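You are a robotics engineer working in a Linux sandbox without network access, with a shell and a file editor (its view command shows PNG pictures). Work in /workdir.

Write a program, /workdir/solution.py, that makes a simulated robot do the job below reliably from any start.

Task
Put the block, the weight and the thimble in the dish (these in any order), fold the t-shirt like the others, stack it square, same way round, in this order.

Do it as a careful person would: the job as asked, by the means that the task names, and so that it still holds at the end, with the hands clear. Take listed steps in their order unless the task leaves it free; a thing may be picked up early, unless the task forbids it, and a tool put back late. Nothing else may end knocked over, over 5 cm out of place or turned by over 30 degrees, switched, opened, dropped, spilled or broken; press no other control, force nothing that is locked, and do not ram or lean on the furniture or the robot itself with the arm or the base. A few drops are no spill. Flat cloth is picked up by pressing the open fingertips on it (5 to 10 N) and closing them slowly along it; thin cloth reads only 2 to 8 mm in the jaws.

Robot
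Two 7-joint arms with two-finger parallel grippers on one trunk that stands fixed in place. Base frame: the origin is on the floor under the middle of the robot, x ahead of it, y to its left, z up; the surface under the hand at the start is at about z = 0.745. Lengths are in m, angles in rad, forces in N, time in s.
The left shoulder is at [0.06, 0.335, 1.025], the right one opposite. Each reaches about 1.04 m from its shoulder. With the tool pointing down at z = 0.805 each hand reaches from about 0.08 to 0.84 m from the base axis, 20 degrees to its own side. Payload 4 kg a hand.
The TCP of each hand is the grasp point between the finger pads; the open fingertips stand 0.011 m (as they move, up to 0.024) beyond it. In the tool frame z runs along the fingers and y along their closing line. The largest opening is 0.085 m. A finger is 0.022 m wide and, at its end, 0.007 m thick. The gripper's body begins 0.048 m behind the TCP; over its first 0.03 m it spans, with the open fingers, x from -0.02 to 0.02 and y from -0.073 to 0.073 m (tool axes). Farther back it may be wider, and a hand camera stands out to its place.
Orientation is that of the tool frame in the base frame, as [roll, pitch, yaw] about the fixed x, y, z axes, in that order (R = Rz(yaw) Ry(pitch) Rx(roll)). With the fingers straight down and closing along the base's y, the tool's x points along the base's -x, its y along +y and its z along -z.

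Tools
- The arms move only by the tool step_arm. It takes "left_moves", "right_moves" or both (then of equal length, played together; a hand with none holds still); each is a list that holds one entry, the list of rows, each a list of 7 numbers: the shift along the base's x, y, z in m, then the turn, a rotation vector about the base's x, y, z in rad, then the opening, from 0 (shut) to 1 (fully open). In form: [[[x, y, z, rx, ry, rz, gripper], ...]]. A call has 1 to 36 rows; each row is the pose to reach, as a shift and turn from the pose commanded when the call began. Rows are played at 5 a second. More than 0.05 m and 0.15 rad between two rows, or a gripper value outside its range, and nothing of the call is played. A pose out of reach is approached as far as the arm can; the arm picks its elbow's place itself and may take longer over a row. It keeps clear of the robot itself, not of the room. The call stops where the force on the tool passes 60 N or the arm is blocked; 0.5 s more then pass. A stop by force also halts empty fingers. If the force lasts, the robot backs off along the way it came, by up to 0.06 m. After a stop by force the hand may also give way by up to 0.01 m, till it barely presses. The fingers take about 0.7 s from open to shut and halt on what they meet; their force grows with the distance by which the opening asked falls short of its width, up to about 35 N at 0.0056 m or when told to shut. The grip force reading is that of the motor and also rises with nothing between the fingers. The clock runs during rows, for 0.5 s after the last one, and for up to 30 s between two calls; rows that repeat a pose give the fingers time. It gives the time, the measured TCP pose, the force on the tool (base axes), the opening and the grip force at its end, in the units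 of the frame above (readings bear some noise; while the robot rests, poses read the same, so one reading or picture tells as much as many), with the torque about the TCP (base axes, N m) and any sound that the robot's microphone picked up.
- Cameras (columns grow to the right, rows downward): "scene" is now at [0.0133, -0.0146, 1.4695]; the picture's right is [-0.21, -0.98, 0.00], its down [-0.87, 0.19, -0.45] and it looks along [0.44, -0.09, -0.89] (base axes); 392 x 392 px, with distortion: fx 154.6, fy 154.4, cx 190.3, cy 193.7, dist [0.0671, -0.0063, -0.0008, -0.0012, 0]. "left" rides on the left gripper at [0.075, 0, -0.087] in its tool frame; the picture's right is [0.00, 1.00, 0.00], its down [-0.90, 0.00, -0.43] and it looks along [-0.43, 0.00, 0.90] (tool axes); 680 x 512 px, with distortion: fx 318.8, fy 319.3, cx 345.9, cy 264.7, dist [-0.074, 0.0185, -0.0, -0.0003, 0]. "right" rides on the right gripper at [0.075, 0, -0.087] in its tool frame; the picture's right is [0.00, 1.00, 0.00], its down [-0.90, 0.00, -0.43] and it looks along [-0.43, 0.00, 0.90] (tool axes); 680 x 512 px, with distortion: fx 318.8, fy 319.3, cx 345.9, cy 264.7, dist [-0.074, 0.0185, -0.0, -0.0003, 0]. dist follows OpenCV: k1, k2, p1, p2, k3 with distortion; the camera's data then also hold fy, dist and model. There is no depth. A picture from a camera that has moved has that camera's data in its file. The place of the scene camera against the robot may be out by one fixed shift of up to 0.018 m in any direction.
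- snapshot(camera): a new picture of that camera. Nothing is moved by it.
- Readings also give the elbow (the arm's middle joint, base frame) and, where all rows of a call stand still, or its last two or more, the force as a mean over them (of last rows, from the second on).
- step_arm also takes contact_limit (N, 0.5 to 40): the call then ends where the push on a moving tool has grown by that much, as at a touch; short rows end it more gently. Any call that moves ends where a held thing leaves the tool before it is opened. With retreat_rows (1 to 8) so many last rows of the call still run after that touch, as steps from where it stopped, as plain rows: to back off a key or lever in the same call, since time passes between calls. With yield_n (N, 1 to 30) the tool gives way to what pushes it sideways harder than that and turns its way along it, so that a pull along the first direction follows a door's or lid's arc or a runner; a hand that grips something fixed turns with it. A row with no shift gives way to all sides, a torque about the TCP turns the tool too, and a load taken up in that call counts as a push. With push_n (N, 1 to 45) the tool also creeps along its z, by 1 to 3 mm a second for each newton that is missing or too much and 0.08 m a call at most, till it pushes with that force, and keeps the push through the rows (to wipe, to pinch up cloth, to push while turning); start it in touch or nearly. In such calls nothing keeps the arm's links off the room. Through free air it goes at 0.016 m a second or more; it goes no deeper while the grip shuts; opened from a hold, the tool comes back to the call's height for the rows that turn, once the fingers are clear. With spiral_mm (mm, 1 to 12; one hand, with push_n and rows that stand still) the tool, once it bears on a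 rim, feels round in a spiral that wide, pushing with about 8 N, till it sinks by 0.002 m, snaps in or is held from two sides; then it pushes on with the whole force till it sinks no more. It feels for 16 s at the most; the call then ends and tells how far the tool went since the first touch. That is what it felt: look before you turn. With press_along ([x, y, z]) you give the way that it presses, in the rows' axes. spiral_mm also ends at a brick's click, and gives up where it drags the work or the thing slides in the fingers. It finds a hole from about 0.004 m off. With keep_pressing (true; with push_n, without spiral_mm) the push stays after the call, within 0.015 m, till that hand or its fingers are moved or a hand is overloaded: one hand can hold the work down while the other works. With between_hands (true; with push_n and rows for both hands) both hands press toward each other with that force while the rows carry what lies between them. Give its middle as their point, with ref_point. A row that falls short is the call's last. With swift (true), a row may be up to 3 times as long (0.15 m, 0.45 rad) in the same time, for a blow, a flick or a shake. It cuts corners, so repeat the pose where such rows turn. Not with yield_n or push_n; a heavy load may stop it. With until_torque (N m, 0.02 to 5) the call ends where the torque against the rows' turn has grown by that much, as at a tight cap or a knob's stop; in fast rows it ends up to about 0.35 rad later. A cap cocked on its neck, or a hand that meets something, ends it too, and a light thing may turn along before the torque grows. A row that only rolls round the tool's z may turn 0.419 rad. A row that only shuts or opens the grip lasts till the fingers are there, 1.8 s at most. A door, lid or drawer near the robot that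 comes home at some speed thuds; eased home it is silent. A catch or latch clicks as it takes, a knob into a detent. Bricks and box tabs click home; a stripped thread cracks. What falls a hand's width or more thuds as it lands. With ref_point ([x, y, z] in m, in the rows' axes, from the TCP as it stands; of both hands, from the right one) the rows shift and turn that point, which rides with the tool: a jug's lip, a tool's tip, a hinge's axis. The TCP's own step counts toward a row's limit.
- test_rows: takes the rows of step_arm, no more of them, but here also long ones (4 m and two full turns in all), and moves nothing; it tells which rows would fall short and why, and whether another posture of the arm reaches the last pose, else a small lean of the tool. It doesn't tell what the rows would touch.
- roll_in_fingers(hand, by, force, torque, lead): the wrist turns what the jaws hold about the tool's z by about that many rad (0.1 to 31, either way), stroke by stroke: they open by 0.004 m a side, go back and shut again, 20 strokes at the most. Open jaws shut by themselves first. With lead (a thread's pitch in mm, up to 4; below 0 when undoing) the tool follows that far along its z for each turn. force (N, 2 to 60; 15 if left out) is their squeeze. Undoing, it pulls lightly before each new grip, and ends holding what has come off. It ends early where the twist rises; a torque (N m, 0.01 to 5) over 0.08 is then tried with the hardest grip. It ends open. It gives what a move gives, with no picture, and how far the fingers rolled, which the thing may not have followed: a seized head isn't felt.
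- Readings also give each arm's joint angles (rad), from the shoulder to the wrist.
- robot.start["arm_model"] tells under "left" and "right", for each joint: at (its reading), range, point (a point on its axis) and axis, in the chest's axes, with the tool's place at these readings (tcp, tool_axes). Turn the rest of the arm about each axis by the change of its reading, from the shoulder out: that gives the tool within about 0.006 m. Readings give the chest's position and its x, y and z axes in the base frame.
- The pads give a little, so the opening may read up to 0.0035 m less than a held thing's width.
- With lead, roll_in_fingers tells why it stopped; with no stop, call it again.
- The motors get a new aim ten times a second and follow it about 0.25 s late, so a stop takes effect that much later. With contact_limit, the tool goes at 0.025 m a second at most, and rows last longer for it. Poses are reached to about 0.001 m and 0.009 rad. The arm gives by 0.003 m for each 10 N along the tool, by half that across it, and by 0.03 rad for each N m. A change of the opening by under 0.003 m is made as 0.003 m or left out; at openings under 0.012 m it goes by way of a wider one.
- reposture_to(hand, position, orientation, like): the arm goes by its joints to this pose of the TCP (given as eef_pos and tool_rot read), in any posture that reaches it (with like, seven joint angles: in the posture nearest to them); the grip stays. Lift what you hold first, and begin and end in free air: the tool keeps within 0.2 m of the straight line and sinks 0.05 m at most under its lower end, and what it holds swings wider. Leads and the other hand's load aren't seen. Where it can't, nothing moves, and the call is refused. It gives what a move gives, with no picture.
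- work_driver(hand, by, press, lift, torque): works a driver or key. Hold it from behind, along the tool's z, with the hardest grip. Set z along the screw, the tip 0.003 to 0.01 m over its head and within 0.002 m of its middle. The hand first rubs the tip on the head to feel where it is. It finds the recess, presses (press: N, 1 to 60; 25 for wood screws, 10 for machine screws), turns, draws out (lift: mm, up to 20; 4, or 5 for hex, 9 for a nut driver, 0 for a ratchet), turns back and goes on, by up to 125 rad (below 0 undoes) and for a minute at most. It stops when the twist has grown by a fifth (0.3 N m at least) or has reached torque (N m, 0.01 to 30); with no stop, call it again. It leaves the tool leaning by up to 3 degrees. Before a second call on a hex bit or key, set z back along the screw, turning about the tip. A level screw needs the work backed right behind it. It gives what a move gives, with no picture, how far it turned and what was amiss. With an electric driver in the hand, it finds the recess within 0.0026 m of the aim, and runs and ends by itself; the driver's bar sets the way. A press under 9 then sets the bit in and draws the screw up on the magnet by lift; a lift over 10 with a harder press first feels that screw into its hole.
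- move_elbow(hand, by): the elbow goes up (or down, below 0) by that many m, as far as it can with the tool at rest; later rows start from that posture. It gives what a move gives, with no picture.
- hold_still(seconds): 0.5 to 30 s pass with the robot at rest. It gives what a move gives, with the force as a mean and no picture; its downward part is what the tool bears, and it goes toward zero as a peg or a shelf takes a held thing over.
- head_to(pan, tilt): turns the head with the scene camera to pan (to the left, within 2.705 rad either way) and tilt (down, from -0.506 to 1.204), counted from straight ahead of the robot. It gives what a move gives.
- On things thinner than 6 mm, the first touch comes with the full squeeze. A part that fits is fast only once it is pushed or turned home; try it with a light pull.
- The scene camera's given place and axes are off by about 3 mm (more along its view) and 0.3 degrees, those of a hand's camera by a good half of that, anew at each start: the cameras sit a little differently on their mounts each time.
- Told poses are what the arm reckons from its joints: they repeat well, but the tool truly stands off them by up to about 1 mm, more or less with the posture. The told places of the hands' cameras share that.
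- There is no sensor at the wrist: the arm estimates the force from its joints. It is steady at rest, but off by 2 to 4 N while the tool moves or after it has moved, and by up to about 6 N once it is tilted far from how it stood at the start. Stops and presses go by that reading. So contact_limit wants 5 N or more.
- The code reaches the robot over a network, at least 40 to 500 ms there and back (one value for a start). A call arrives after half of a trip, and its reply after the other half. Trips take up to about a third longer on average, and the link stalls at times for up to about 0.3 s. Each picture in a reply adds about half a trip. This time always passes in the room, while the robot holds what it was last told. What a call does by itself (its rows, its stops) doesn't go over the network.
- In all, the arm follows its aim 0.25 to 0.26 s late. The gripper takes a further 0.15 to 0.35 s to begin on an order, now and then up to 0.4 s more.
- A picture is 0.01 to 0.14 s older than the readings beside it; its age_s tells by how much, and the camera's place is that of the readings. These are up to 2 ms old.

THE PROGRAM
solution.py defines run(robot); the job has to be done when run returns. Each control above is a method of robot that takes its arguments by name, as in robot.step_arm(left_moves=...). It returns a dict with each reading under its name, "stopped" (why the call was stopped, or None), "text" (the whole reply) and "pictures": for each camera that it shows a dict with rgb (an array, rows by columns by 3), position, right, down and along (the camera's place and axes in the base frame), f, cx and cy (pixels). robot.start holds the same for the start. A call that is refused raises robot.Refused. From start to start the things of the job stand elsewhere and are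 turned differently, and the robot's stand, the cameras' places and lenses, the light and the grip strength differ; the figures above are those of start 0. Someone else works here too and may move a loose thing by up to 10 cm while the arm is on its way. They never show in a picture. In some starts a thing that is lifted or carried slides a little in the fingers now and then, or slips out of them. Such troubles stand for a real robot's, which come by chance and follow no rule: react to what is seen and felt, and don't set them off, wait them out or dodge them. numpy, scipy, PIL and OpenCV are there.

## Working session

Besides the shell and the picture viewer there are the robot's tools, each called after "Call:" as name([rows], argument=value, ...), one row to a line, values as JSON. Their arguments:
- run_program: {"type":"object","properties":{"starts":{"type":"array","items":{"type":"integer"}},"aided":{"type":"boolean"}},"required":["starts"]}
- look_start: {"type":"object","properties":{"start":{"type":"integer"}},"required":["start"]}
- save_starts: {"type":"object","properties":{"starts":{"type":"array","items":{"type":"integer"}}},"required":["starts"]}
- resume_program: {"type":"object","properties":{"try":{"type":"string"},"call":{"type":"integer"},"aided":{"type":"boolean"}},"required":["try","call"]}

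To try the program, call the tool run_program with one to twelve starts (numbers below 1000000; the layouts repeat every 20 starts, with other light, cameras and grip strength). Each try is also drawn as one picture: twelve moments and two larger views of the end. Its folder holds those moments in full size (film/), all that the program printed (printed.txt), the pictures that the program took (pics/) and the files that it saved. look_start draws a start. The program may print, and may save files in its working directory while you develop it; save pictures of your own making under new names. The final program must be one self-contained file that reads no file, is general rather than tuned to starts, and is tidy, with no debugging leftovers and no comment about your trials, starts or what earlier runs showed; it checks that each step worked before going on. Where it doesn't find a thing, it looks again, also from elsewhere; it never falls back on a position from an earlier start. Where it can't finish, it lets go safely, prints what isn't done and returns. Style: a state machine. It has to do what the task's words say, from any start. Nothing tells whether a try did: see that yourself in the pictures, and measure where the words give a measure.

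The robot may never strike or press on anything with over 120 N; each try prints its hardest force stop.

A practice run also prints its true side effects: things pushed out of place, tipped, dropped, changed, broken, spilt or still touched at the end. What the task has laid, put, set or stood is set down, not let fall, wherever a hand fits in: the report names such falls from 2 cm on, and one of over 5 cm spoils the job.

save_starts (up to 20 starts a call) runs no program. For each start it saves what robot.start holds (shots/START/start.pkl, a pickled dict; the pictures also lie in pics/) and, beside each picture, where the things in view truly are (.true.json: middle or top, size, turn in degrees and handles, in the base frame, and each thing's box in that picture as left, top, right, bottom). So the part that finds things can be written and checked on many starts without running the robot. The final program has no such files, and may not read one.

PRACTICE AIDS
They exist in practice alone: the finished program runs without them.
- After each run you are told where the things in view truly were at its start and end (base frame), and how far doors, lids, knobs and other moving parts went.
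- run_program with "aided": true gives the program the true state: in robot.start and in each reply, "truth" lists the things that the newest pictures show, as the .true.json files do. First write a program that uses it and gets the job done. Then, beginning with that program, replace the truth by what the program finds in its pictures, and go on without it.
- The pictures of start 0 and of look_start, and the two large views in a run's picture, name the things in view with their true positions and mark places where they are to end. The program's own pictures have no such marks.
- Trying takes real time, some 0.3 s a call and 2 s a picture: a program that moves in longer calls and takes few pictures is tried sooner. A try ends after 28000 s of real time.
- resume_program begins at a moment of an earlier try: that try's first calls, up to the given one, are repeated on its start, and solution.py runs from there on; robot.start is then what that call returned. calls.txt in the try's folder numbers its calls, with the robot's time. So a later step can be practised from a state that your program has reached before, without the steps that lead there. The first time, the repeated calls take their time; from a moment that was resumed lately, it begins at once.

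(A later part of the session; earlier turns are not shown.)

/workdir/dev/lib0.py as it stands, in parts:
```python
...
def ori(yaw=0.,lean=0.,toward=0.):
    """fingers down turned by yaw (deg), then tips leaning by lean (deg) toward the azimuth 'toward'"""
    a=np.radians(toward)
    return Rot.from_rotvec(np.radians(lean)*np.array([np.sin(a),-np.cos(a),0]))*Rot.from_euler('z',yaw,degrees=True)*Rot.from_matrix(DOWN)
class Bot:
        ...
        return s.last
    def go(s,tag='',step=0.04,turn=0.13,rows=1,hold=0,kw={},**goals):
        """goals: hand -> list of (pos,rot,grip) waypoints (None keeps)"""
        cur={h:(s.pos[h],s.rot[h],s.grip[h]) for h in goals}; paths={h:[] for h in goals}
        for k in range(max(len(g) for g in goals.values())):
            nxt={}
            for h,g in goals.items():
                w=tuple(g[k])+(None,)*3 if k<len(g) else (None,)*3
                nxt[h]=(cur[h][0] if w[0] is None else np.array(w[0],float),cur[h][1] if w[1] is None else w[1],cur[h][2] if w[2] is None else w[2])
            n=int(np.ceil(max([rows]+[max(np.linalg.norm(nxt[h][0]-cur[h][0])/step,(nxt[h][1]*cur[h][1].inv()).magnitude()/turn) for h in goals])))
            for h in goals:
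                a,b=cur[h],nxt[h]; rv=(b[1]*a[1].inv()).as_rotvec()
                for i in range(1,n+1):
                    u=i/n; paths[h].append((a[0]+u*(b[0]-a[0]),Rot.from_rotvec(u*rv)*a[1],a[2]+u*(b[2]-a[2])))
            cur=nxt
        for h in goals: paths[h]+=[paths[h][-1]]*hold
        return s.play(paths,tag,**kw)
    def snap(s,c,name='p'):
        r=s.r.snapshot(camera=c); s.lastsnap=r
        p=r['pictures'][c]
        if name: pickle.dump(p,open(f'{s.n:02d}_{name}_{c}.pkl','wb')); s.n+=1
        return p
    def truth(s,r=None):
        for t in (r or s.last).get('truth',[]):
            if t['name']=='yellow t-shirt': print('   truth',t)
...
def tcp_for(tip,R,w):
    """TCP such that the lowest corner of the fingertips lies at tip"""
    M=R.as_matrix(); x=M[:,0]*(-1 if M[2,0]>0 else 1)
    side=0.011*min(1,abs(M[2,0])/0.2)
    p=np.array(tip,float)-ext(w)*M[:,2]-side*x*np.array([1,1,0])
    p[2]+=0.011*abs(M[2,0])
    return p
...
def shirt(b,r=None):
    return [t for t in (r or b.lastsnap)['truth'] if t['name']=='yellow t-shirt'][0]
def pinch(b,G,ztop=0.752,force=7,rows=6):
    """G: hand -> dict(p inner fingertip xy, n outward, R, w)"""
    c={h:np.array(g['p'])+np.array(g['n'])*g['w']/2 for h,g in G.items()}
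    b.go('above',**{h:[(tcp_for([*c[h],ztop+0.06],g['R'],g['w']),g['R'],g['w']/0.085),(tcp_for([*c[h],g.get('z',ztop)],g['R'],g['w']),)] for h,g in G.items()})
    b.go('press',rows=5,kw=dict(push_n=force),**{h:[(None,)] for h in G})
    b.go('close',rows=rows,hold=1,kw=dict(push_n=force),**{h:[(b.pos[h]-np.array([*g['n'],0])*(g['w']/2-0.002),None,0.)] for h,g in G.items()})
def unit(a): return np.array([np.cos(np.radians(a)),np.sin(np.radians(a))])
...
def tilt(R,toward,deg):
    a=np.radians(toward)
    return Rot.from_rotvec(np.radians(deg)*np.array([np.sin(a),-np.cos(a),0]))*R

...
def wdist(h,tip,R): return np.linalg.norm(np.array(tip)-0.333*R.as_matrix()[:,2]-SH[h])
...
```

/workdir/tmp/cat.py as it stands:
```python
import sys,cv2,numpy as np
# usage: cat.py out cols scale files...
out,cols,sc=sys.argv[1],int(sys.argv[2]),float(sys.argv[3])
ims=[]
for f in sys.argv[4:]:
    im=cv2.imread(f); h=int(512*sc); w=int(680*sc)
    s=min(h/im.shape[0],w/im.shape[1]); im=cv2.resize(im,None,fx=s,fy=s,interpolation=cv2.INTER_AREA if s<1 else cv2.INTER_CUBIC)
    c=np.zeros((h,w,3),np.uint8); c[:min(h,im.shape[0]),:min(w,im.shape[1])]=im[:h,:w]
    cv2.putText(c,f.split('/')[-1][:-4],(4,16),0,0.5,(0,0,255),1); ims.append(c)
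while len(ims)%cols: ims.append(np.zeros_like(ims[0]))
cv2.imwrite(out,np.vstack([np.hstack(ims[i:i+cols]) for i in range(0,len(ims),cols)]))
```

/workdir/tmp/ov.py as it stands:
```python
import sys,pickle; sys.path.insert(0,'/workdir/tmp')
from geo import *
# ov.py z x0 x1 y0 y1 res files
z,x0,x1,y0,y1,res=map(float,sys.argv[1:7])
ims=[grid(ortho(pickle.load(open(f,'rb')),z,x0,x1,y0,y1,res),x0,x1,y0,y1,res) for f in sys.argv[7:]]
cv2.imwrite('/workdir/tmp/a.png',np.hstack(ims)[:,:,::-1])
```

Call:
resume_program(try="014_start0", call=84, aided=true)

```text
start 0: the program ran to its end; ended at 158 s after 9 calls; force stops 0; side effects: none; picture: runs/015_start0/film.png
truly, at the start (base frame, m): block middle [0.377, -0.117, 0.766], turned -87.0 degrees; dish top [0.397, 0.173, 0.749], turned -90.0 degrees; weight middle [0.507, -0.207, 0.765], turned 90.0 degrees; thimble middle [0.487, -0.025, 0.761], turned 93.0 degrees; yellow t-shirt middle [0.518, -0.117, 0.747], its own corners (two of the hem, then the upper outer ends) [[0.287, -0.283, 0.747], [0.287, 0.05, 0.747], [0.633, 0.136, 0.748], [0.633, -0.369, 0.748]], the middle of its top edge [0.721, -0.117, 0.747], 100% lying open; dish middle [0.397, 0.173, 0.755], turned -90.0 degrees; folded yellow t-shirt middle [0.424, -0.479, 0.776], turned -98.0 degrees; folded yellow t-shirt middle [0.434, -0.482, 0.755], turned -100.0 degrees
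truly, at the end (base frame, m): block middle [0.398, 0.199, 0.766], turned -180.0 degrees; dish top [0.397, 0.176, 0.749], turned -90.0 degrees; weight middle [0.357, 0.145, 0.767], turned 90.0 degrees; thimble middle [0.442, 0.143, 0.761], turned 93.0 degrees; yellow t-shirt middle [0.576, -0.15, 0.757], its own corners (two of the hem, then the upper outer ends) [[0.661, -0.073, 0.747], [0.648, -0.188, 0.749], [0.637, -0.113, 0.758], [0.616, -0.194, 0.759]], the middle of its top edge [0.701, -0.154, 0.747], 31% lying open; dish middle [0.397, 0.176, 0.755], turned -90.0 degrees; folded yellow t-shirt middle [0.434, -0.482, 0.755], turned -100.0 degrees; folded yellow t-shirt middle [0.424, -0.479, 0.776], turned -98.0 degrees
[press] t=148.7 real=27 stop=
 press r p=[0.5362, -0.1221, 0.7625] e=0 F=[-0.3, -0.9, 5.6] w=0.0858 g=1.2 el=[0.394, -0.3089, 1.2801] q=[0.08, 0.927, -0.576, 1.574, 0.639, 0.833, 0.66]
[spin] t=152.3 real=71 stop=
 spin r p=[0.5663, -0.1224, 0.7617] e=0 F=[1.0, -1.7, 5.3] w=0.0866 g=2.0 el=[0.374, -0.2421, 1.2911] q=[0.291, 0.89, -0.162, 1.473, 0.169, 0.789, -0.574]
   truth {'name': 'yellow t-shirt', 'centre': [0.564, -0.139, 0.757], 'corners': [[0.469, -0.034, 0.753], [0.478, -0.232, 0.759], [0.655, -0.227, 0.768], [0.66, -0.021, 0.754]], 'top_z': 0.78, 'own_corners': [[0.486, -0.058, 0.747], [0.599, -0.07, 0.748], [0.527, -0.083, 0.757], [0.608, -0.098, 0.759]], 'lies_open': 0.3, 'neck': [0.563, -0.017, 0.747]}
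[spin] t=156.1 real=122 stop=
 spin r p=[0.5953, -0.1533, 0.7614] e=0 F=[-2.0, -0.7, 7.3] w=0.0869 g=2.8 el=[0.3618, -0.184, 1.2789] q=[0.468, 0.918, 0.279, 1.412, -0.3, 0.852, -1.808]
   truth {'name': 'yellow t-shirt', 'centre': [0.576, -0.15, 0.756], 'corners': [[0.485, -0.236, 0.768], [0.689, -0.254, 0.754], [0.691, -0.067, 0.755], [0.487, -0.059, 0.76]], 'top_z': 0.781, 'own_corners': [[0.661, -0.074, 0.747], [0.646, -0.189, 0.748], [0.636, -0.116, 0.757], [0.616, -0.194, 0.76]], 'lies_open': 0.3, 'neck': [0.699, -0.156, 0.747]}
[up] t=157.4 real=136 stop=stopped in row 3 (right hand): the held thing left the tool; the commanded pose is now the
   truth {'name': 'yellow t-shirt', 'centre': [0.576, -0.15, 0.757], 'corners': [[0.481, -0.238, 0.764], [0.69, -0.254, 0.754], [0.691, -0.064, 0.754], [0.486, -0.059, 0.758]], 'top_z': 0.779, 'own_corners': [[0.661, -0.073, 0.747], [0.648, -0.188, 0.749], [0.637, -0.113, 0.758], [0.616, -0.194, 0.759]], 'lies_open': 0.31, 'neck': [0.701, -0.154, 0.747]}
```

```bash
cd /workdir; python3 tmp/cat.py tmp/a.png 2 1 $(ls runs/015_start0/pics/*.png | tail -4); tail -1 runs/015_start0/calls.txt
```

```text
93 157.6 s snapshot
```

View /workdir/tmp/a.png

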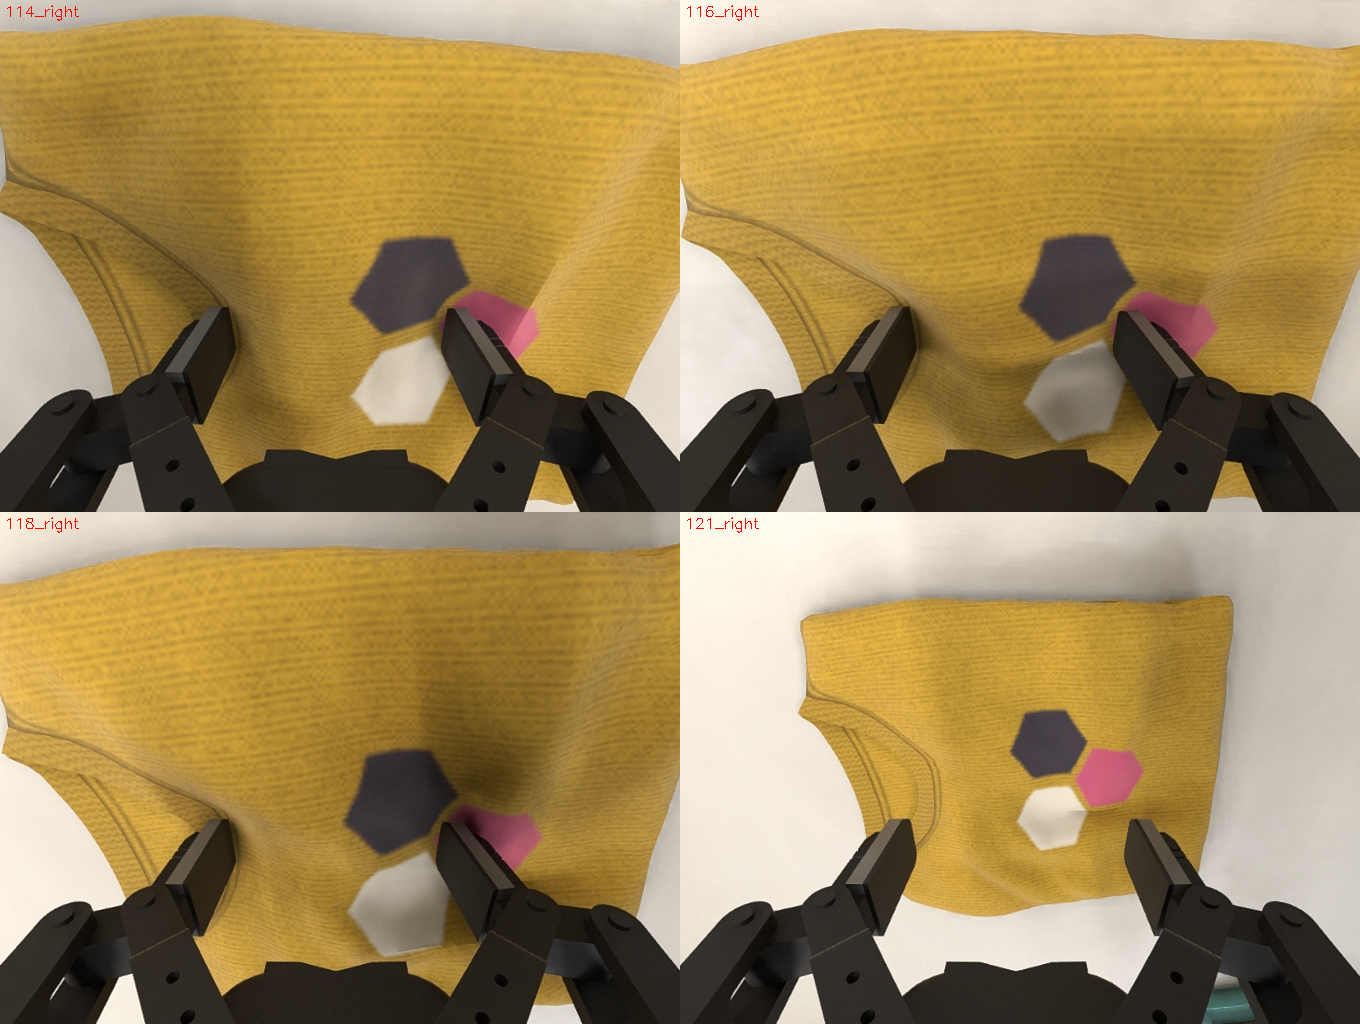

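```bash
cd /workdir; python3 - <<'E'
s=open('dev/lib0.py').read()
s=s.replace("""    def go(s,tag=''""","""    def go(s,tag='',**k):
        r=s.go1(tag,**k)
        if r['stopped'] and 'left the tool' in r['stopped'] and tag=='up': r=s.go1(tag,**k)
        return r
    def go1(s,tag=''""")
open('dev/lib0.py','w').write(s)
E
cat > dev/e13.py <<'E'
def run(robot):
    b=Bot(robot); c=np.array([0.585,-0.153]); u=unit(-8); P=np.array([0.424,-0.479])
    R=ori(-270)
    b.go('above',right=[(tcp_for([*c,0.80],R,0.085),R,1),(tcp_for([*c,0.752],R,0.085),)])
    b.go('press',rows=6,right=[(None,)],kw=dict(push_n=7))
    z=b.pos['right'][2]
    e=P+u*0.27
    b.go('slide',step=0.02,right=[([0.70,-0.28,z],ori(-274)),([*e,z],ori(-277))],hold=1,kw=dict(push_n=7))
    b.go('up',right=[(b.pos['right']+[0,0,0.05],),([0.6,-0.45,0.98],ori(-270,10,0),1)],hold=2)
    b.snap('right','top'); b.truth(b.lastsnap)
    cs=np.array(sorted(shirt(b)['corners'])[:2]); E=cs[:,:2].mean(0)
    n=-u; w=0.036
    R=tilt(ori(-278),-8,12)
    pinch(b,{'right':dict(p=E-n*(w-0.008),n=n,R=R,w=w,z=0.749)})
    b.snap('right')
    def at(s,z,l):
        R=tilt(ori(-278),-8,l); return (tcp_for([*(P+u*s),z],R,0),R,0.)
    b.go('park',left=[([0.5,-0.12,0.92],ori(0,45,-90),1)])
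    b.go('lift',step=0.015,right=[at(0.18,0.79,25),at(0.15,0.85,35)],hold=1)
    b.snap('right'); b.snap('left')
    b.go('tow',step=0.015,right=[at(0.05,0.85,25)],hold=1)
    b.snap('right'); b.snap('left')
    b.go('tow',step=0.015,right=[at(-0.04,0.82,10),at(-0.095,0.797,0)],hold=2)
    b.snap('right'); b.snap('left')
    b.go('open',right=[(None,None,0.25)],hold=2)
    b.go('sweep',step=0.012,right=[(b.pos['right']+[*(-u*0.02),0.02],None,0.35)])
    b.go('up',right=[(b.pos['right']+[0,0,0.07],),([0.42,-0.46,1.02],ori(-270),1)],hold=2)
    b.snap('right','top'); b.snap('left'); b.truth(b.lastsnap)
E
cat dev/lib0.py dev/e13.py > solution.py
```

```text
(no output)
```

Call:
resume_program(try="015_start0", call=93, aided=true)

```text
start 0: the program ran to its end; ended at 194 s after 25 calls; force stops 0; side effects: none; picture: runs/016_start0/film.png
truly, at the start (base frame, m): block middle [0.377, -0.117, 0.766], turned -87.0 degrees; dish top [0.397, 0.173, 0.749], turned -90.0 degrees; weight middle [0.507, -0.207, 0.765], turned 90.0 degrees; thimble middle [0.487, -0.025, 0.761], turned 93.0 degrees; yellow t-shirt middle [0.518, -0.117, 0.747], its own corners (two of the hem, then the upper outer ends) [[0.287, -0.283, 0.747], [0.287, 0.05, 0.747], [0.633, 0.136, 0.748], [0.633, -0.369, 0.748]], the middle of its top edge [0.721, -0.117, 0.747], 100% lying open; dish middle [0.397, 0.173, 0.755], turned -90.0 degrees; folded yellow t-shirt middle [0.424, -0.479, 0.776], turned -98.0 degrees; folded yellow t-shirt middle [0.434, -0.482, 0.755], turned -100.0 degrees
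truly, at the end (base frame, m): block middle [0.398, 0.199, 0.766], turned -180.0 degrees; dish top [0.397, 0.176, 0.749], turned -90.0 degrees; weight middle [0.357, 0.145, 0.767], turned 90.0 degrees; yellow t-shirt middle [0.431, -0.477, 0.798], its own corners (two of the hem, then the upper outer ends) [[0.534, -0.4, 0.796], [0.521, -0.521, 0.795], [0.501, -0.447, 0.797], [0.481, -0.52, 0.796]], the middle of its top edge [0.541, -0.498, 0.784], 29% lying open; folded yellow t-shirt middle [0.423, -0.479, 0.776], turned -98.0 degrees; folded yellow t-shirt middle [0.434, -0.482, 0.755], turned -100.0 degrees; dish middle [0.397, 0.176, 0.755], turned -90.0 degrees
[up] t=167.1 real=59 stop=stopped in row 3 (right hand): the held thing left the tool; the commanded pose is now the
   truth {'name': 'yellow t-shirt', 'centre': [0.683, -0.51, 0.757], 'corners': [[0.575, -0.584, 0.763], [0.783, -0.629, 0.754], [0.809, -0.44, 0.754], [0.606, -0.407, 0.758]], 'top_z': 0.779, 'own_corners': [[0.777, -0.445, 0.747], [0.75, -0.557, 0.749], [0.748, -0.482, 0.758], [0.717, -0.559, 0.757]], 'lies_open': 0.32, 'neck': [0.807, -0.53, 0.747]}
 close r p=[0.6107, -0.4988, 0.7727] e=0 F=[-1.8, 0.4, 5.4] w=0.0041 g=10.1
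 lift r p=[0.5594, -0.4972, 0.8676] e=2 F=[1.9, 0.2, -0.2] w=0.0041 g=9.5
   truth {'name': 'yellow t-shirt', 'centre': [0.431, -0.477, 0.798], 'corners': [[0.325, -0.552, 0.799], [0.51, -0.596, 0.807], [0.529, -0.382, 0.788], [0.335, -0.388, 0.8]], 'top_z': 0.826, 'own_corners': [[0.534, -0.4, 0.796], [0.521, -0.521, 0.795], [0.501, -0.447, 0.797], [0.481, -0.52, 0.796]], 'lies_open': 0.29, 'neck': [0.541, -0.498, 0.784]}
```

```bash
cd /workdir; python3 tmp/cat.py tmp/a.png 4 0.7 $(ls runs/016_start0/pics/*.png | tail -10); tail -1 runs/016_start0/calls.txt
```

```text
118 194.2 s snapshot
```

View /workdir/tmp/a.png

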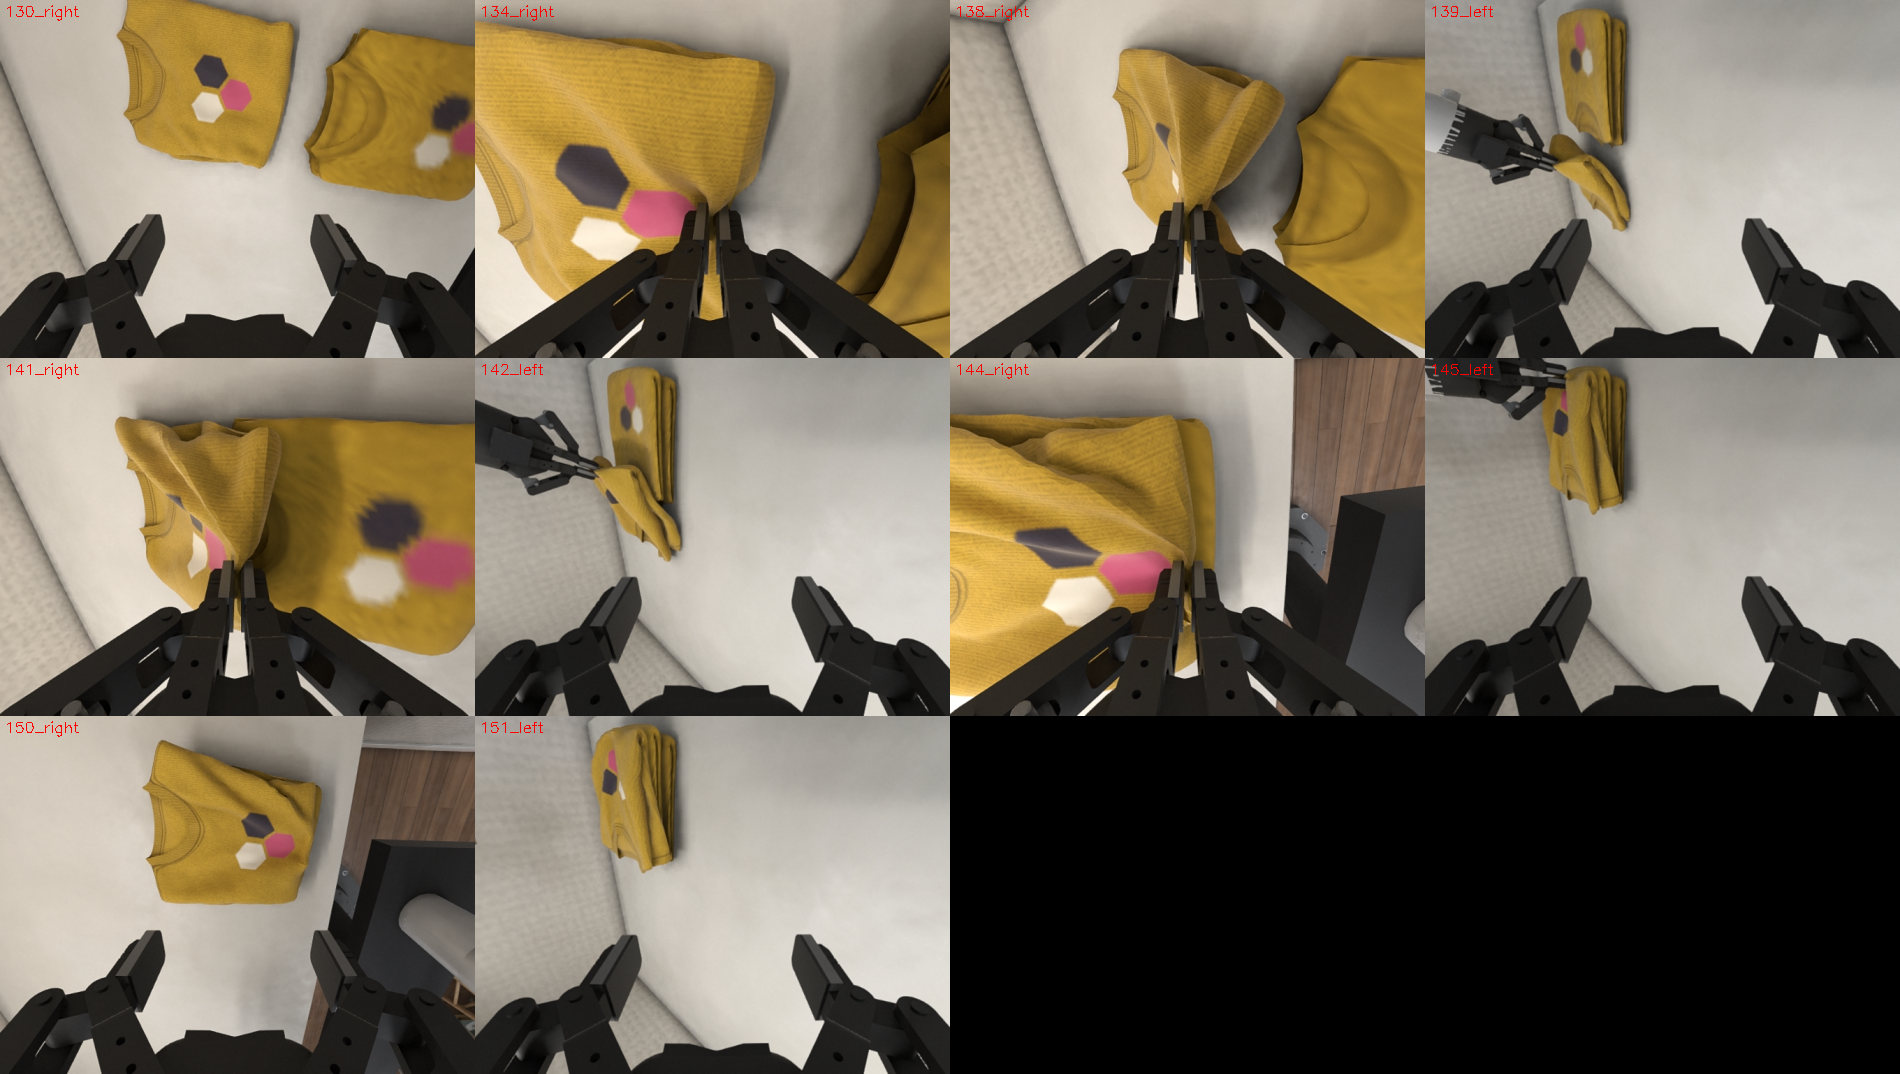

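```bash
cd /workdir; python3 tmp/ov.py 0.80 0.27 0.6 -0.65 -0.32 0.0005 runs/016_start0/*top_right.pkl; ls runs/016_start0/film
```

```text
00_145s.png
01_152s.png
02_152s.png
03_161s.png
04_161s.png
05_170s.png
06_170s.png
07_180s.png
08_180s.png
09_190s.png
10_190s.png
11_194s.png
```

View /workdir/tmp/a.png

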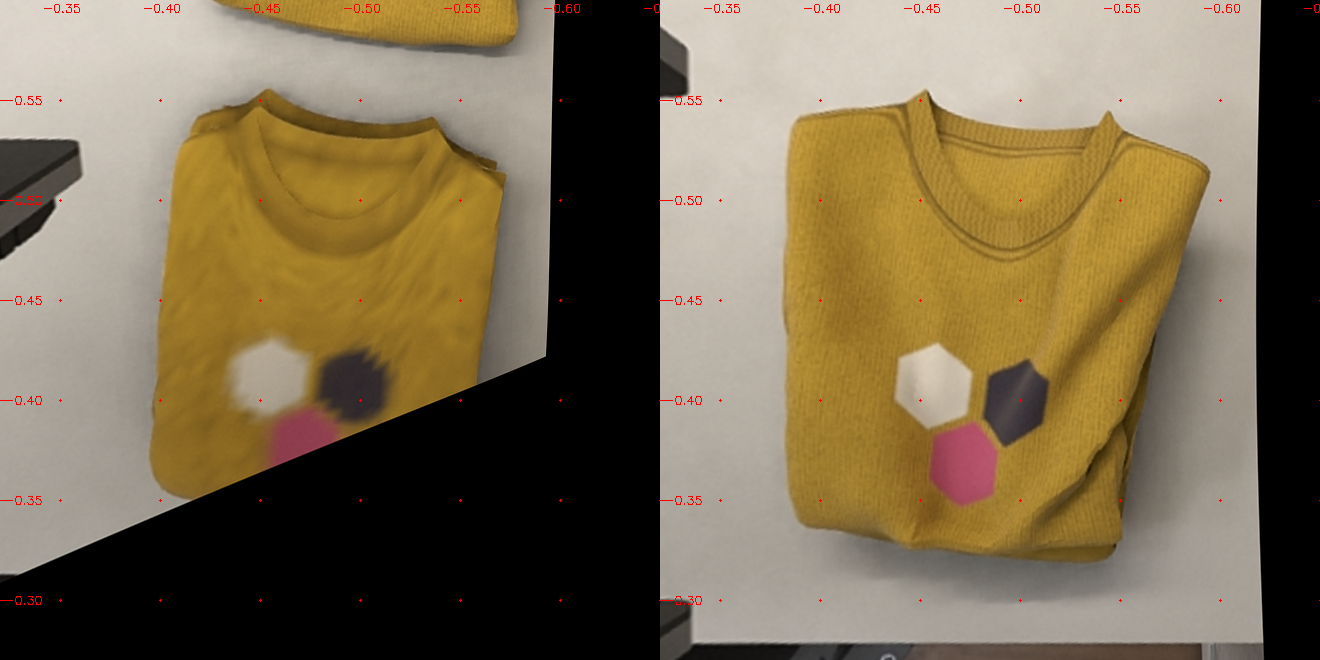

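View /workdir/runs/016_start0/film.png

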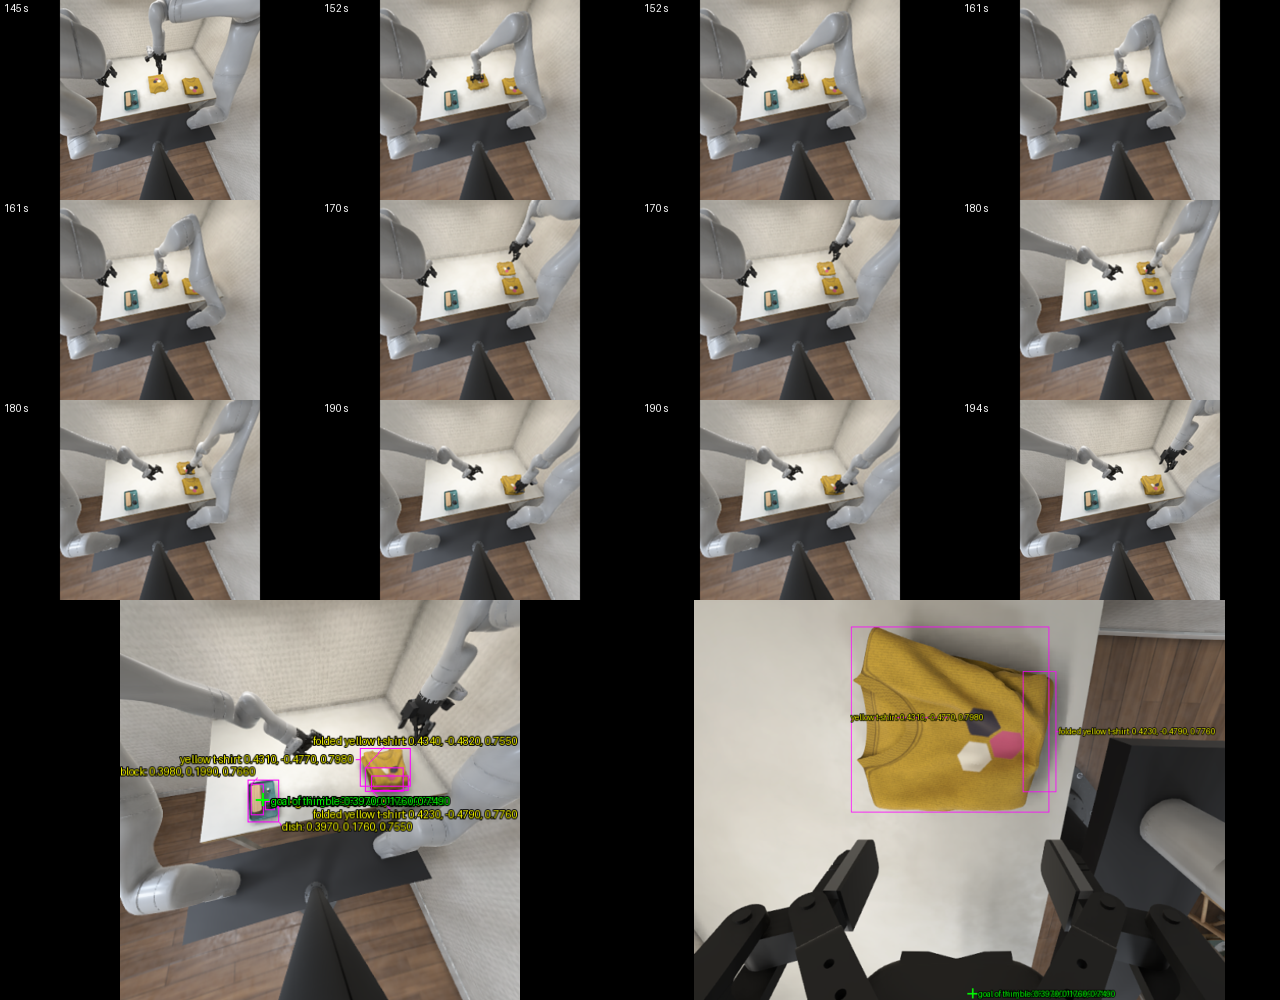

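```bash
cd /workdir; cat > dev/e14.py <<'E'
def run(robot):
    b=Bot(robot); u=unit(-8); P=np.array([0.424,-0.479])
    R=ori(-278)
    b.go('above',right=[(tcp_for([*P,0.85],R,0.085),R,1),(tcp_for([*P,0.797],R,0.085),)])
    b.verbose=True
    b.go('press',rows=6,right=[(None,)],kw=dict(push_n=4))
    b.go('slide',step=0.008,right=[(b.pos['right']+[*(u*0.03),0],ori(-270))],hold=1,kw=dict(push_n=4))
    b.verbose=False
    b.go('up',right=[(b.pos['right']+[0,0,0.07],),([0.42,-0.46,1.02],ori(-270),1)],hold=2)
    b.snap('right','top'); b.snap('left'); b.truth(b.lastsnap)
E
cat dev/lib0.py dev/e14.py > solution.py
```

```text
(no output)
```

Call:
resume_program(try="016_start0", call=118, aided=true)

```text
start 0: the program ran to its end; ended at 202 s after 6 calls; force stops 0; side effects: none; picture: runs/017_start0/film.png
truly, at the start (base frame, m): block middle [0.377, -0.117, 0.766], turned -87.0 degrees; dish top [0.397, 0.173, 0.749], turned -90.0 degrees; weight middle [0.507, -0.207, 0.765], turned 90.0 degrees; thimble middle [0.487, -0.025, 0.761], turned 93.0 degrees; yellow t-shirt middle [0.518, -0.117, 0.747], its own corners (two of the hem, then the upper outer ends) [[0.287, -0.283, 0.747], [0.287, 0.05, 0.747], [0.633, 0.136, 0.748], [0.633, -0.369, 0.748]], the middle of its top edge [0.721, -0.117, 0.747], 100% lying open; dish middle [0.397, 0.173, 0.755], turned -90.0 degrees; folded yellow t-shirt middle [0.424, -0.479, 0.776], turned -98.0 degrees; folded yellow t-shirt middle [0.434, -0.482, 0.755], turned -100.0 degrees
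truly, at the end (base frame, m): block middle [0.398, 0.199, 0.766], turned -180.0 degrees; dish top [0.397, 0.176, 0.749], turned -90.0 degrees; weight middle [0.357, 0.145, 0.767], turned 90.0 degrees; yellow t-shirt middle [0.438, -0.479, 0.798], its own corners (two of the hem, then the upper outer ends) [[0.535, -0.4, 0.794], [0.522, -0.521, 0.794], [0.506, -0.447, 0.799], [0.483, -0.52, 0.796]], the middle of its top edge [0.546, -0.492, 0.776], 29% lying open; folded yellow t-shirt middle [0.423, -0.479, 0.776], turned -98.0 degrees; folded yellow t-shirt middle [0.434, -0.482, 0.755], turned -100.0 degrees; dish middle [0.397, 0.176, 0.755], turned -90.0 degrees
[press] t=197.9 real=25 stop=
 press r p=[0.425, -0.48, 0.8052] e=0 F=[-0.4, 0.5, 4.0] w=0.0855 g=1.0 el=[0.2758, -0.3958, 1.3799] q=[-0.274, 0.564, 0.168, 2.021, -0.173, 0.56, -1.154]
[slide] t=199.5 real=49 stop=
 slide r p=[0.4525, -0.4828, 0.8035] e=0 F=[-2.4, 0.5, 2.3] w=0.0858 g=0.0 el=[0.292, -0.4011, 1.3681] q=[-0.274, 0.613, 0.141, 1.913, -0.133, 0.634, -1.077]
   truth {'name': 'yellow t-shirt', 'centre': [0.438, -0.479, 0.798], 'corners': [[0.335, -0.553, 0.805], [0.528, -0.595, 0.794], [0.54, -0.388, 0.807], [0.338, -0.396, 0.81]], 'top_z': 0.825, 'own_corners': [[0.535, -0.4, 0.794], [0.522, -0.521, 0.794], [0.506, -0.447, 0.799], [0.483, -0.52, 0.796]], 'lies_open': 0.29, 'neck': [0.546, -0.492, 0.776]}
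```

```bash
cd /workdir; python3 tmp/ov.py 0.80 0.27 0.6 -0.65 -0.32 0.0005 $(ls runs/016_start0/*top_right.pkl | tail -1) runs/017_start0/*top_right.pkl
```

```text
(no output)
```

View /workdir/tmp/a.png

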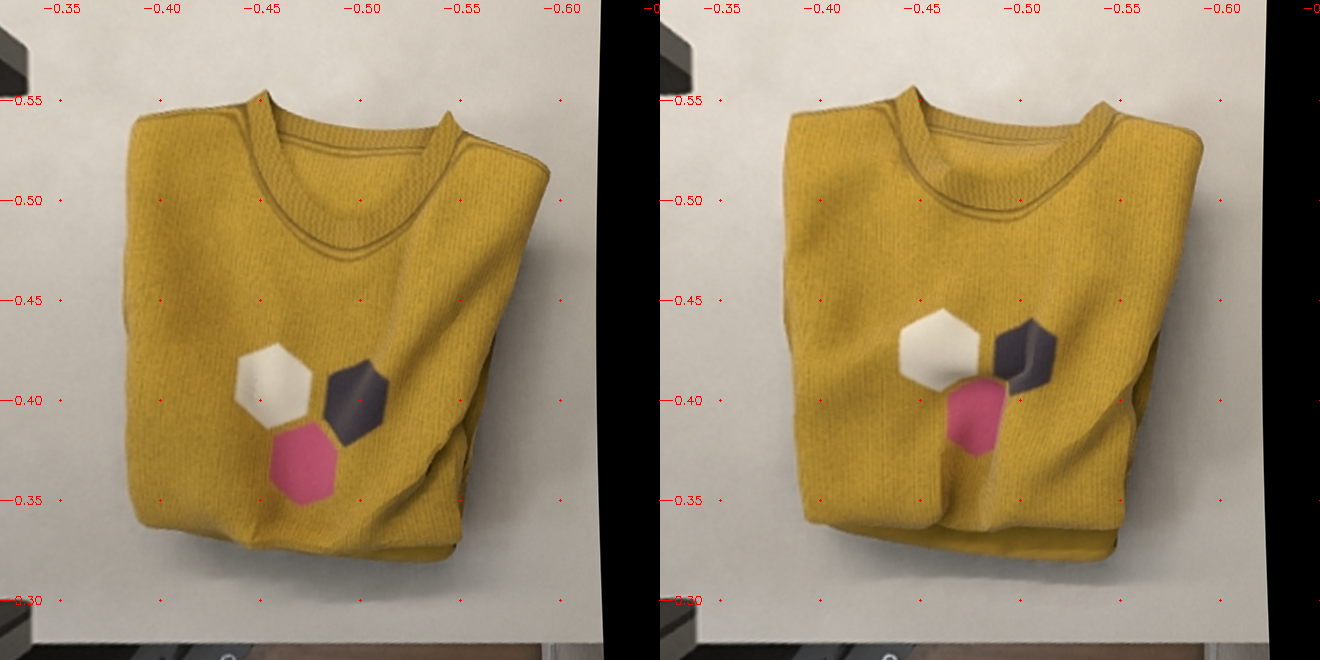

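```bash
cd /workdir; cat > dev/e15.py <<'E'
def hold_rot(a,sg,out,pitch):
    """tool closing along azimuth a; tips lean inward by out and toward azimuth a by pitch"""
    return tilt(ori(a+90*sg,out,a-90*sg),a,pitch)
def run(robot):
    b=Bot(robot); c=np.array([0.555,-0.121]); u=unit(-8); v=unit(82); P=np.array([0.424,-0.479])
    b.go('off',left=[([0.64,-0.02,0.86],ori(90,25,-70)),([0.45,0.25,0.95],ori(90,22,-90),0.45)],right=[([0.66,-0.2,0.88],),([*c,0.86],ori(-90),1)])
    R=ori(-90)
    b.go('above',right=[(tcp_for([*c,0.752],R,0.085),)])
    b.go('press',rows=6,right=[(None,)],kw=dict(push_n=7))
    b.go('spin',turn=0.12,right=[(b.pos['right']+[-0.03,0,0],ori(-184)),(b.pos['right']+[-0.06,0,0],ori(-276))],hold=1,kw=dict(push_n=7))
    b.go('up',right=[(b.pos['right']+[0,0,0.06],),([0.5,-0.12,0.98],ori(-180),1),([0.5,-0.12,0.98],ori(-90),1)],hold=2)
    b.snap('right','top'); b.truth(b.lastsnap)
E
cat dev/lib0.py dev/e15.py > solution.py
```

```text
(no output)
```

Call:
resume_program(try="012_start0", call=69, aided=true)

```text
start 0: the program ran to its end; ended at 139 s after 7 calls; force stops 0; side effects: none; picture: runs/018_start0/film.png
truly, at the start (base frame, m): block middle [0.377, -0.117, 0.766], turned -87.0 degrees; dish top [0.397, 0.173, 0.749], turned -90.0 degrees; weight middle [0.507, -0.207, 0.765], turned 90.0 degrees; thimble middle [0.487, -0.025, 0.761], turned 93.0 degrees; yellow t-shirt middle [0.518, -0.117, 0.747], its own corners (two of the hem, then the upper outer ends) [[0.287, -0.283, 0.747], [0.287, 0.05, 0.747], [0.633, 0.136, 0.748], [0.633, -0.369, 0.748]], the middle of its top edge [0.721, -0.117, 0.747], 100% lying open; dish middle [0.397, 0.173, 0.755], turned -90.0 degrees; folded yellow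 t-shirt middle [0.424, -0.479, 0.776], turned -98.0 degrees; folded yellow t-shirt middle [0.434, -0.482, 0.755], turned -100.0 degrees
truly, at the end (base frame, m): block middle [0.398, 0.199, 0.766], turned -180.0 degrees; dish top [0.397, 0.176, 0.749], turned -90.0 degrees; weight middle [0.357, 0.145, 0.767], turned 90.0 degrees; yellow t-shirt middle [0.498, -0.123, 0.756], its own corners (two of the hem, then the upper outer ends) [[0.399, -0.083, 0.75], [0.394, -0.153, 0.752], [0.474, -0.07, 0.756], [0.462, -0.173, 0.755]], the middle of its top edge [0.38, -0.112, 0.747], 29% lying open; dish middle [0.397, 0.176, 0.755], turned -90.0 degrees; folded yellow t-shirt middle [0.424, -0.479, 0.776], turned -98.0 degrees; folded yellow t-shirt middle [0.434, -0.482, 0.755], turned -100.0 degrees
[up] t=132.0 real=98 stop=stopped in row 3 (right hand): the held thing left the tool; the commanded pose is now the
   truth {'name': 'yellow t-shirt', 'centre': [0.498, -0.123, 0.756], 'corners': [[0.381, -0.204, 0.751], [0.592, -0.221, 0.76], [0.597, -0.035, 0.753], [0.397, -0.022, 0.75]], 'top_z': 0.78, 'own_corners': [[0.399, -0.083, 0.75], [0.394, -0.153, 0.752], [0.474, -0.07, 0.756], [0.462, -0.173, 0.755]], 'lies_open': 0.29, 'neck': [0.38, -0.112, 0.747]}
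```

```bash
cd /workdir; python3 tmp/ov.py 0.76 0.35 0.72 -0.28 0.04 0.0005 $(ls runs/013_start0/*top_right.pkl | head -1) runs/018_start0/*top_right.pkl; tail -1 runs/018_start0/calls.txt
```

```text
76 138.5 s snapshot
```

View /workdir/tmp/a.png

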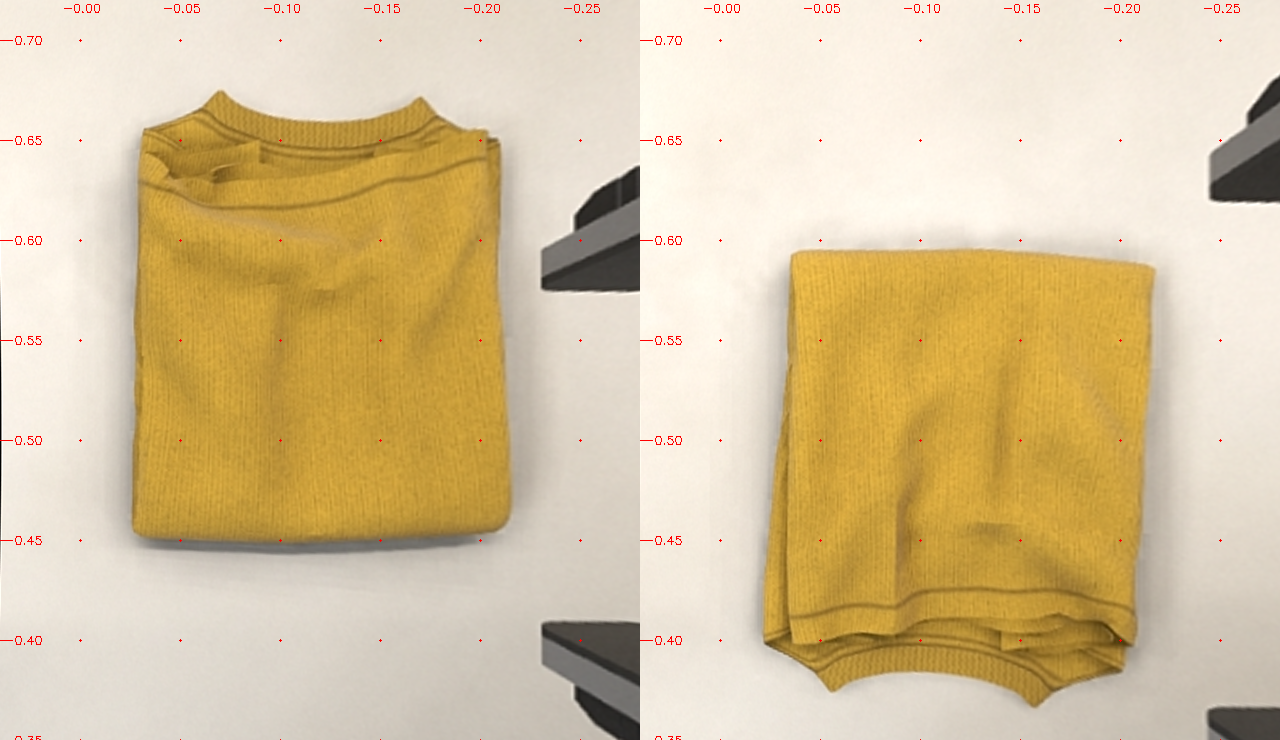

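```bash
cd /workdir; cat >> dev/lib0.py <<'E'
def hold_rot(a,sg,out,pitch):
    """tool closing along azimuth a; tips lean inward by out and toward azimuth a by pitch"""
    return tilt(ori(a+90*sg,out,a-90*sg),a,pitch)
def hold_pose(h,tip,a,out,pitch,lo=0.29,hi=0.715):
    sg=1 if h=='left' else -1; best=None
    for o in np.arange(out-10,out+21,2.):
        for p in np.arange(-30,86,2.):
            R=hold_rot(a,sg,o,p); d=wdist(h,tip,R)
            c=(2*(o-out))**2+(p-pitch)**2+1e8*(max(0,d-hi)+max(0,lo-d))
            if best is None or c<best[0]: best=(c,R,o,p,d)
    return best[1:]
E
cat > dev/e16.py <<'E'
def run(robot):
    b=Bot(robot); A=-8; u=unit(A); v=unit(A+90); P=np.array([0.424,-0.479])
    a=-2; E=np.array([0.595,-0.126]); n=unit(a); m=unit(a+90)
    out={'left':30,'right':10}; half=0.068
    w=0.036; G={}
    for h,sg in (('left',1),('right',-1)):
        G[h]=dict(p=E+m*sg*half-n*(w-0.008),n=n,R=hold_rot(a,sg,out[h],-10),w=w,z=0.749)
    b.go('apart',left=[([0.56,0.05,0.9],G['left']['R'],0.45)],right=[([0.56,-0.22,0.9],G['right']['R'],0.45)])
    pinch(b,G)
    b.snap('right')
    def at(c,z,a,pitch):
        o={}
        for h,sg in (('left',1),('right',-1)):
            tip=np.array([*(c+unit(a+90)*sg*half),z]); R,oo,pp,d=hold_pose(h,tip,a,out[h],pitch)
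            o[h]=(tcp_for(tip,R,0),R,0.)
            if h=='left': print(np.round(tip,3),oo,pp,round(d,3))
        return o
    def move(tag,W,**k): b.go(tag,**{h:[w[h] for w in W] for h in G},**k)
    e=E-n*0.026
    move('lift',[at(e-n*0.03,0.82,a,-10),at(e-n*0.07,0.95,a,0),at(e-n*0.07,1.03,a,0)],step=0.025)
    b.verbose=True
    move('carry',[at(P+u*0.14+v*0.15,1.03,A,15),at(P+u*0.14,1.03,A,25)],step=0.025,hold=3)
    b.verbose=False
    b.snap('right'); b.snap('scene'); b.truth(b.lastsnap)
    move('lay',[at(P+u*0.135,1.005,A,25),at(P+u*0.09,0.955,A,25),at(P+u*0.02,0.89,A,25)],step=0.015)
    b.snap('right'); b.snap('left')
    b.verbose=True
    move('lay',[at(P-u*0.07,0.82,A,15),at(P-u*0.094,0.798,A,5)],step=0.015,hold=2)
    b.verbose=False
    b.snap('right'); b.snap('left')
    b.go('open',**{h:[(None,None,0.25)] for h in G},hold=2)
    b.go('sweep',step=0.012,**{h:[(b.pos[h]+[*(-u*0.02),0.02],None,0.35)] for h in G})
    up=np.array([0.0,0,0.05])
    b.go('up',left=[(b.pos['left']+up,),([0.45,-0.1,0.95],ori(60,30,-90),1)],right=[(b.pos['right']+up,),([0.42,-0.47,1.02],ori(-98),1)],hold=2)
    b.snap('right','top'); b.snap('left'); b.truth(b.lastsnap)
E
cat dev/lib0.py dev/e16.py > solution.py
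```

```text
(no output)
```

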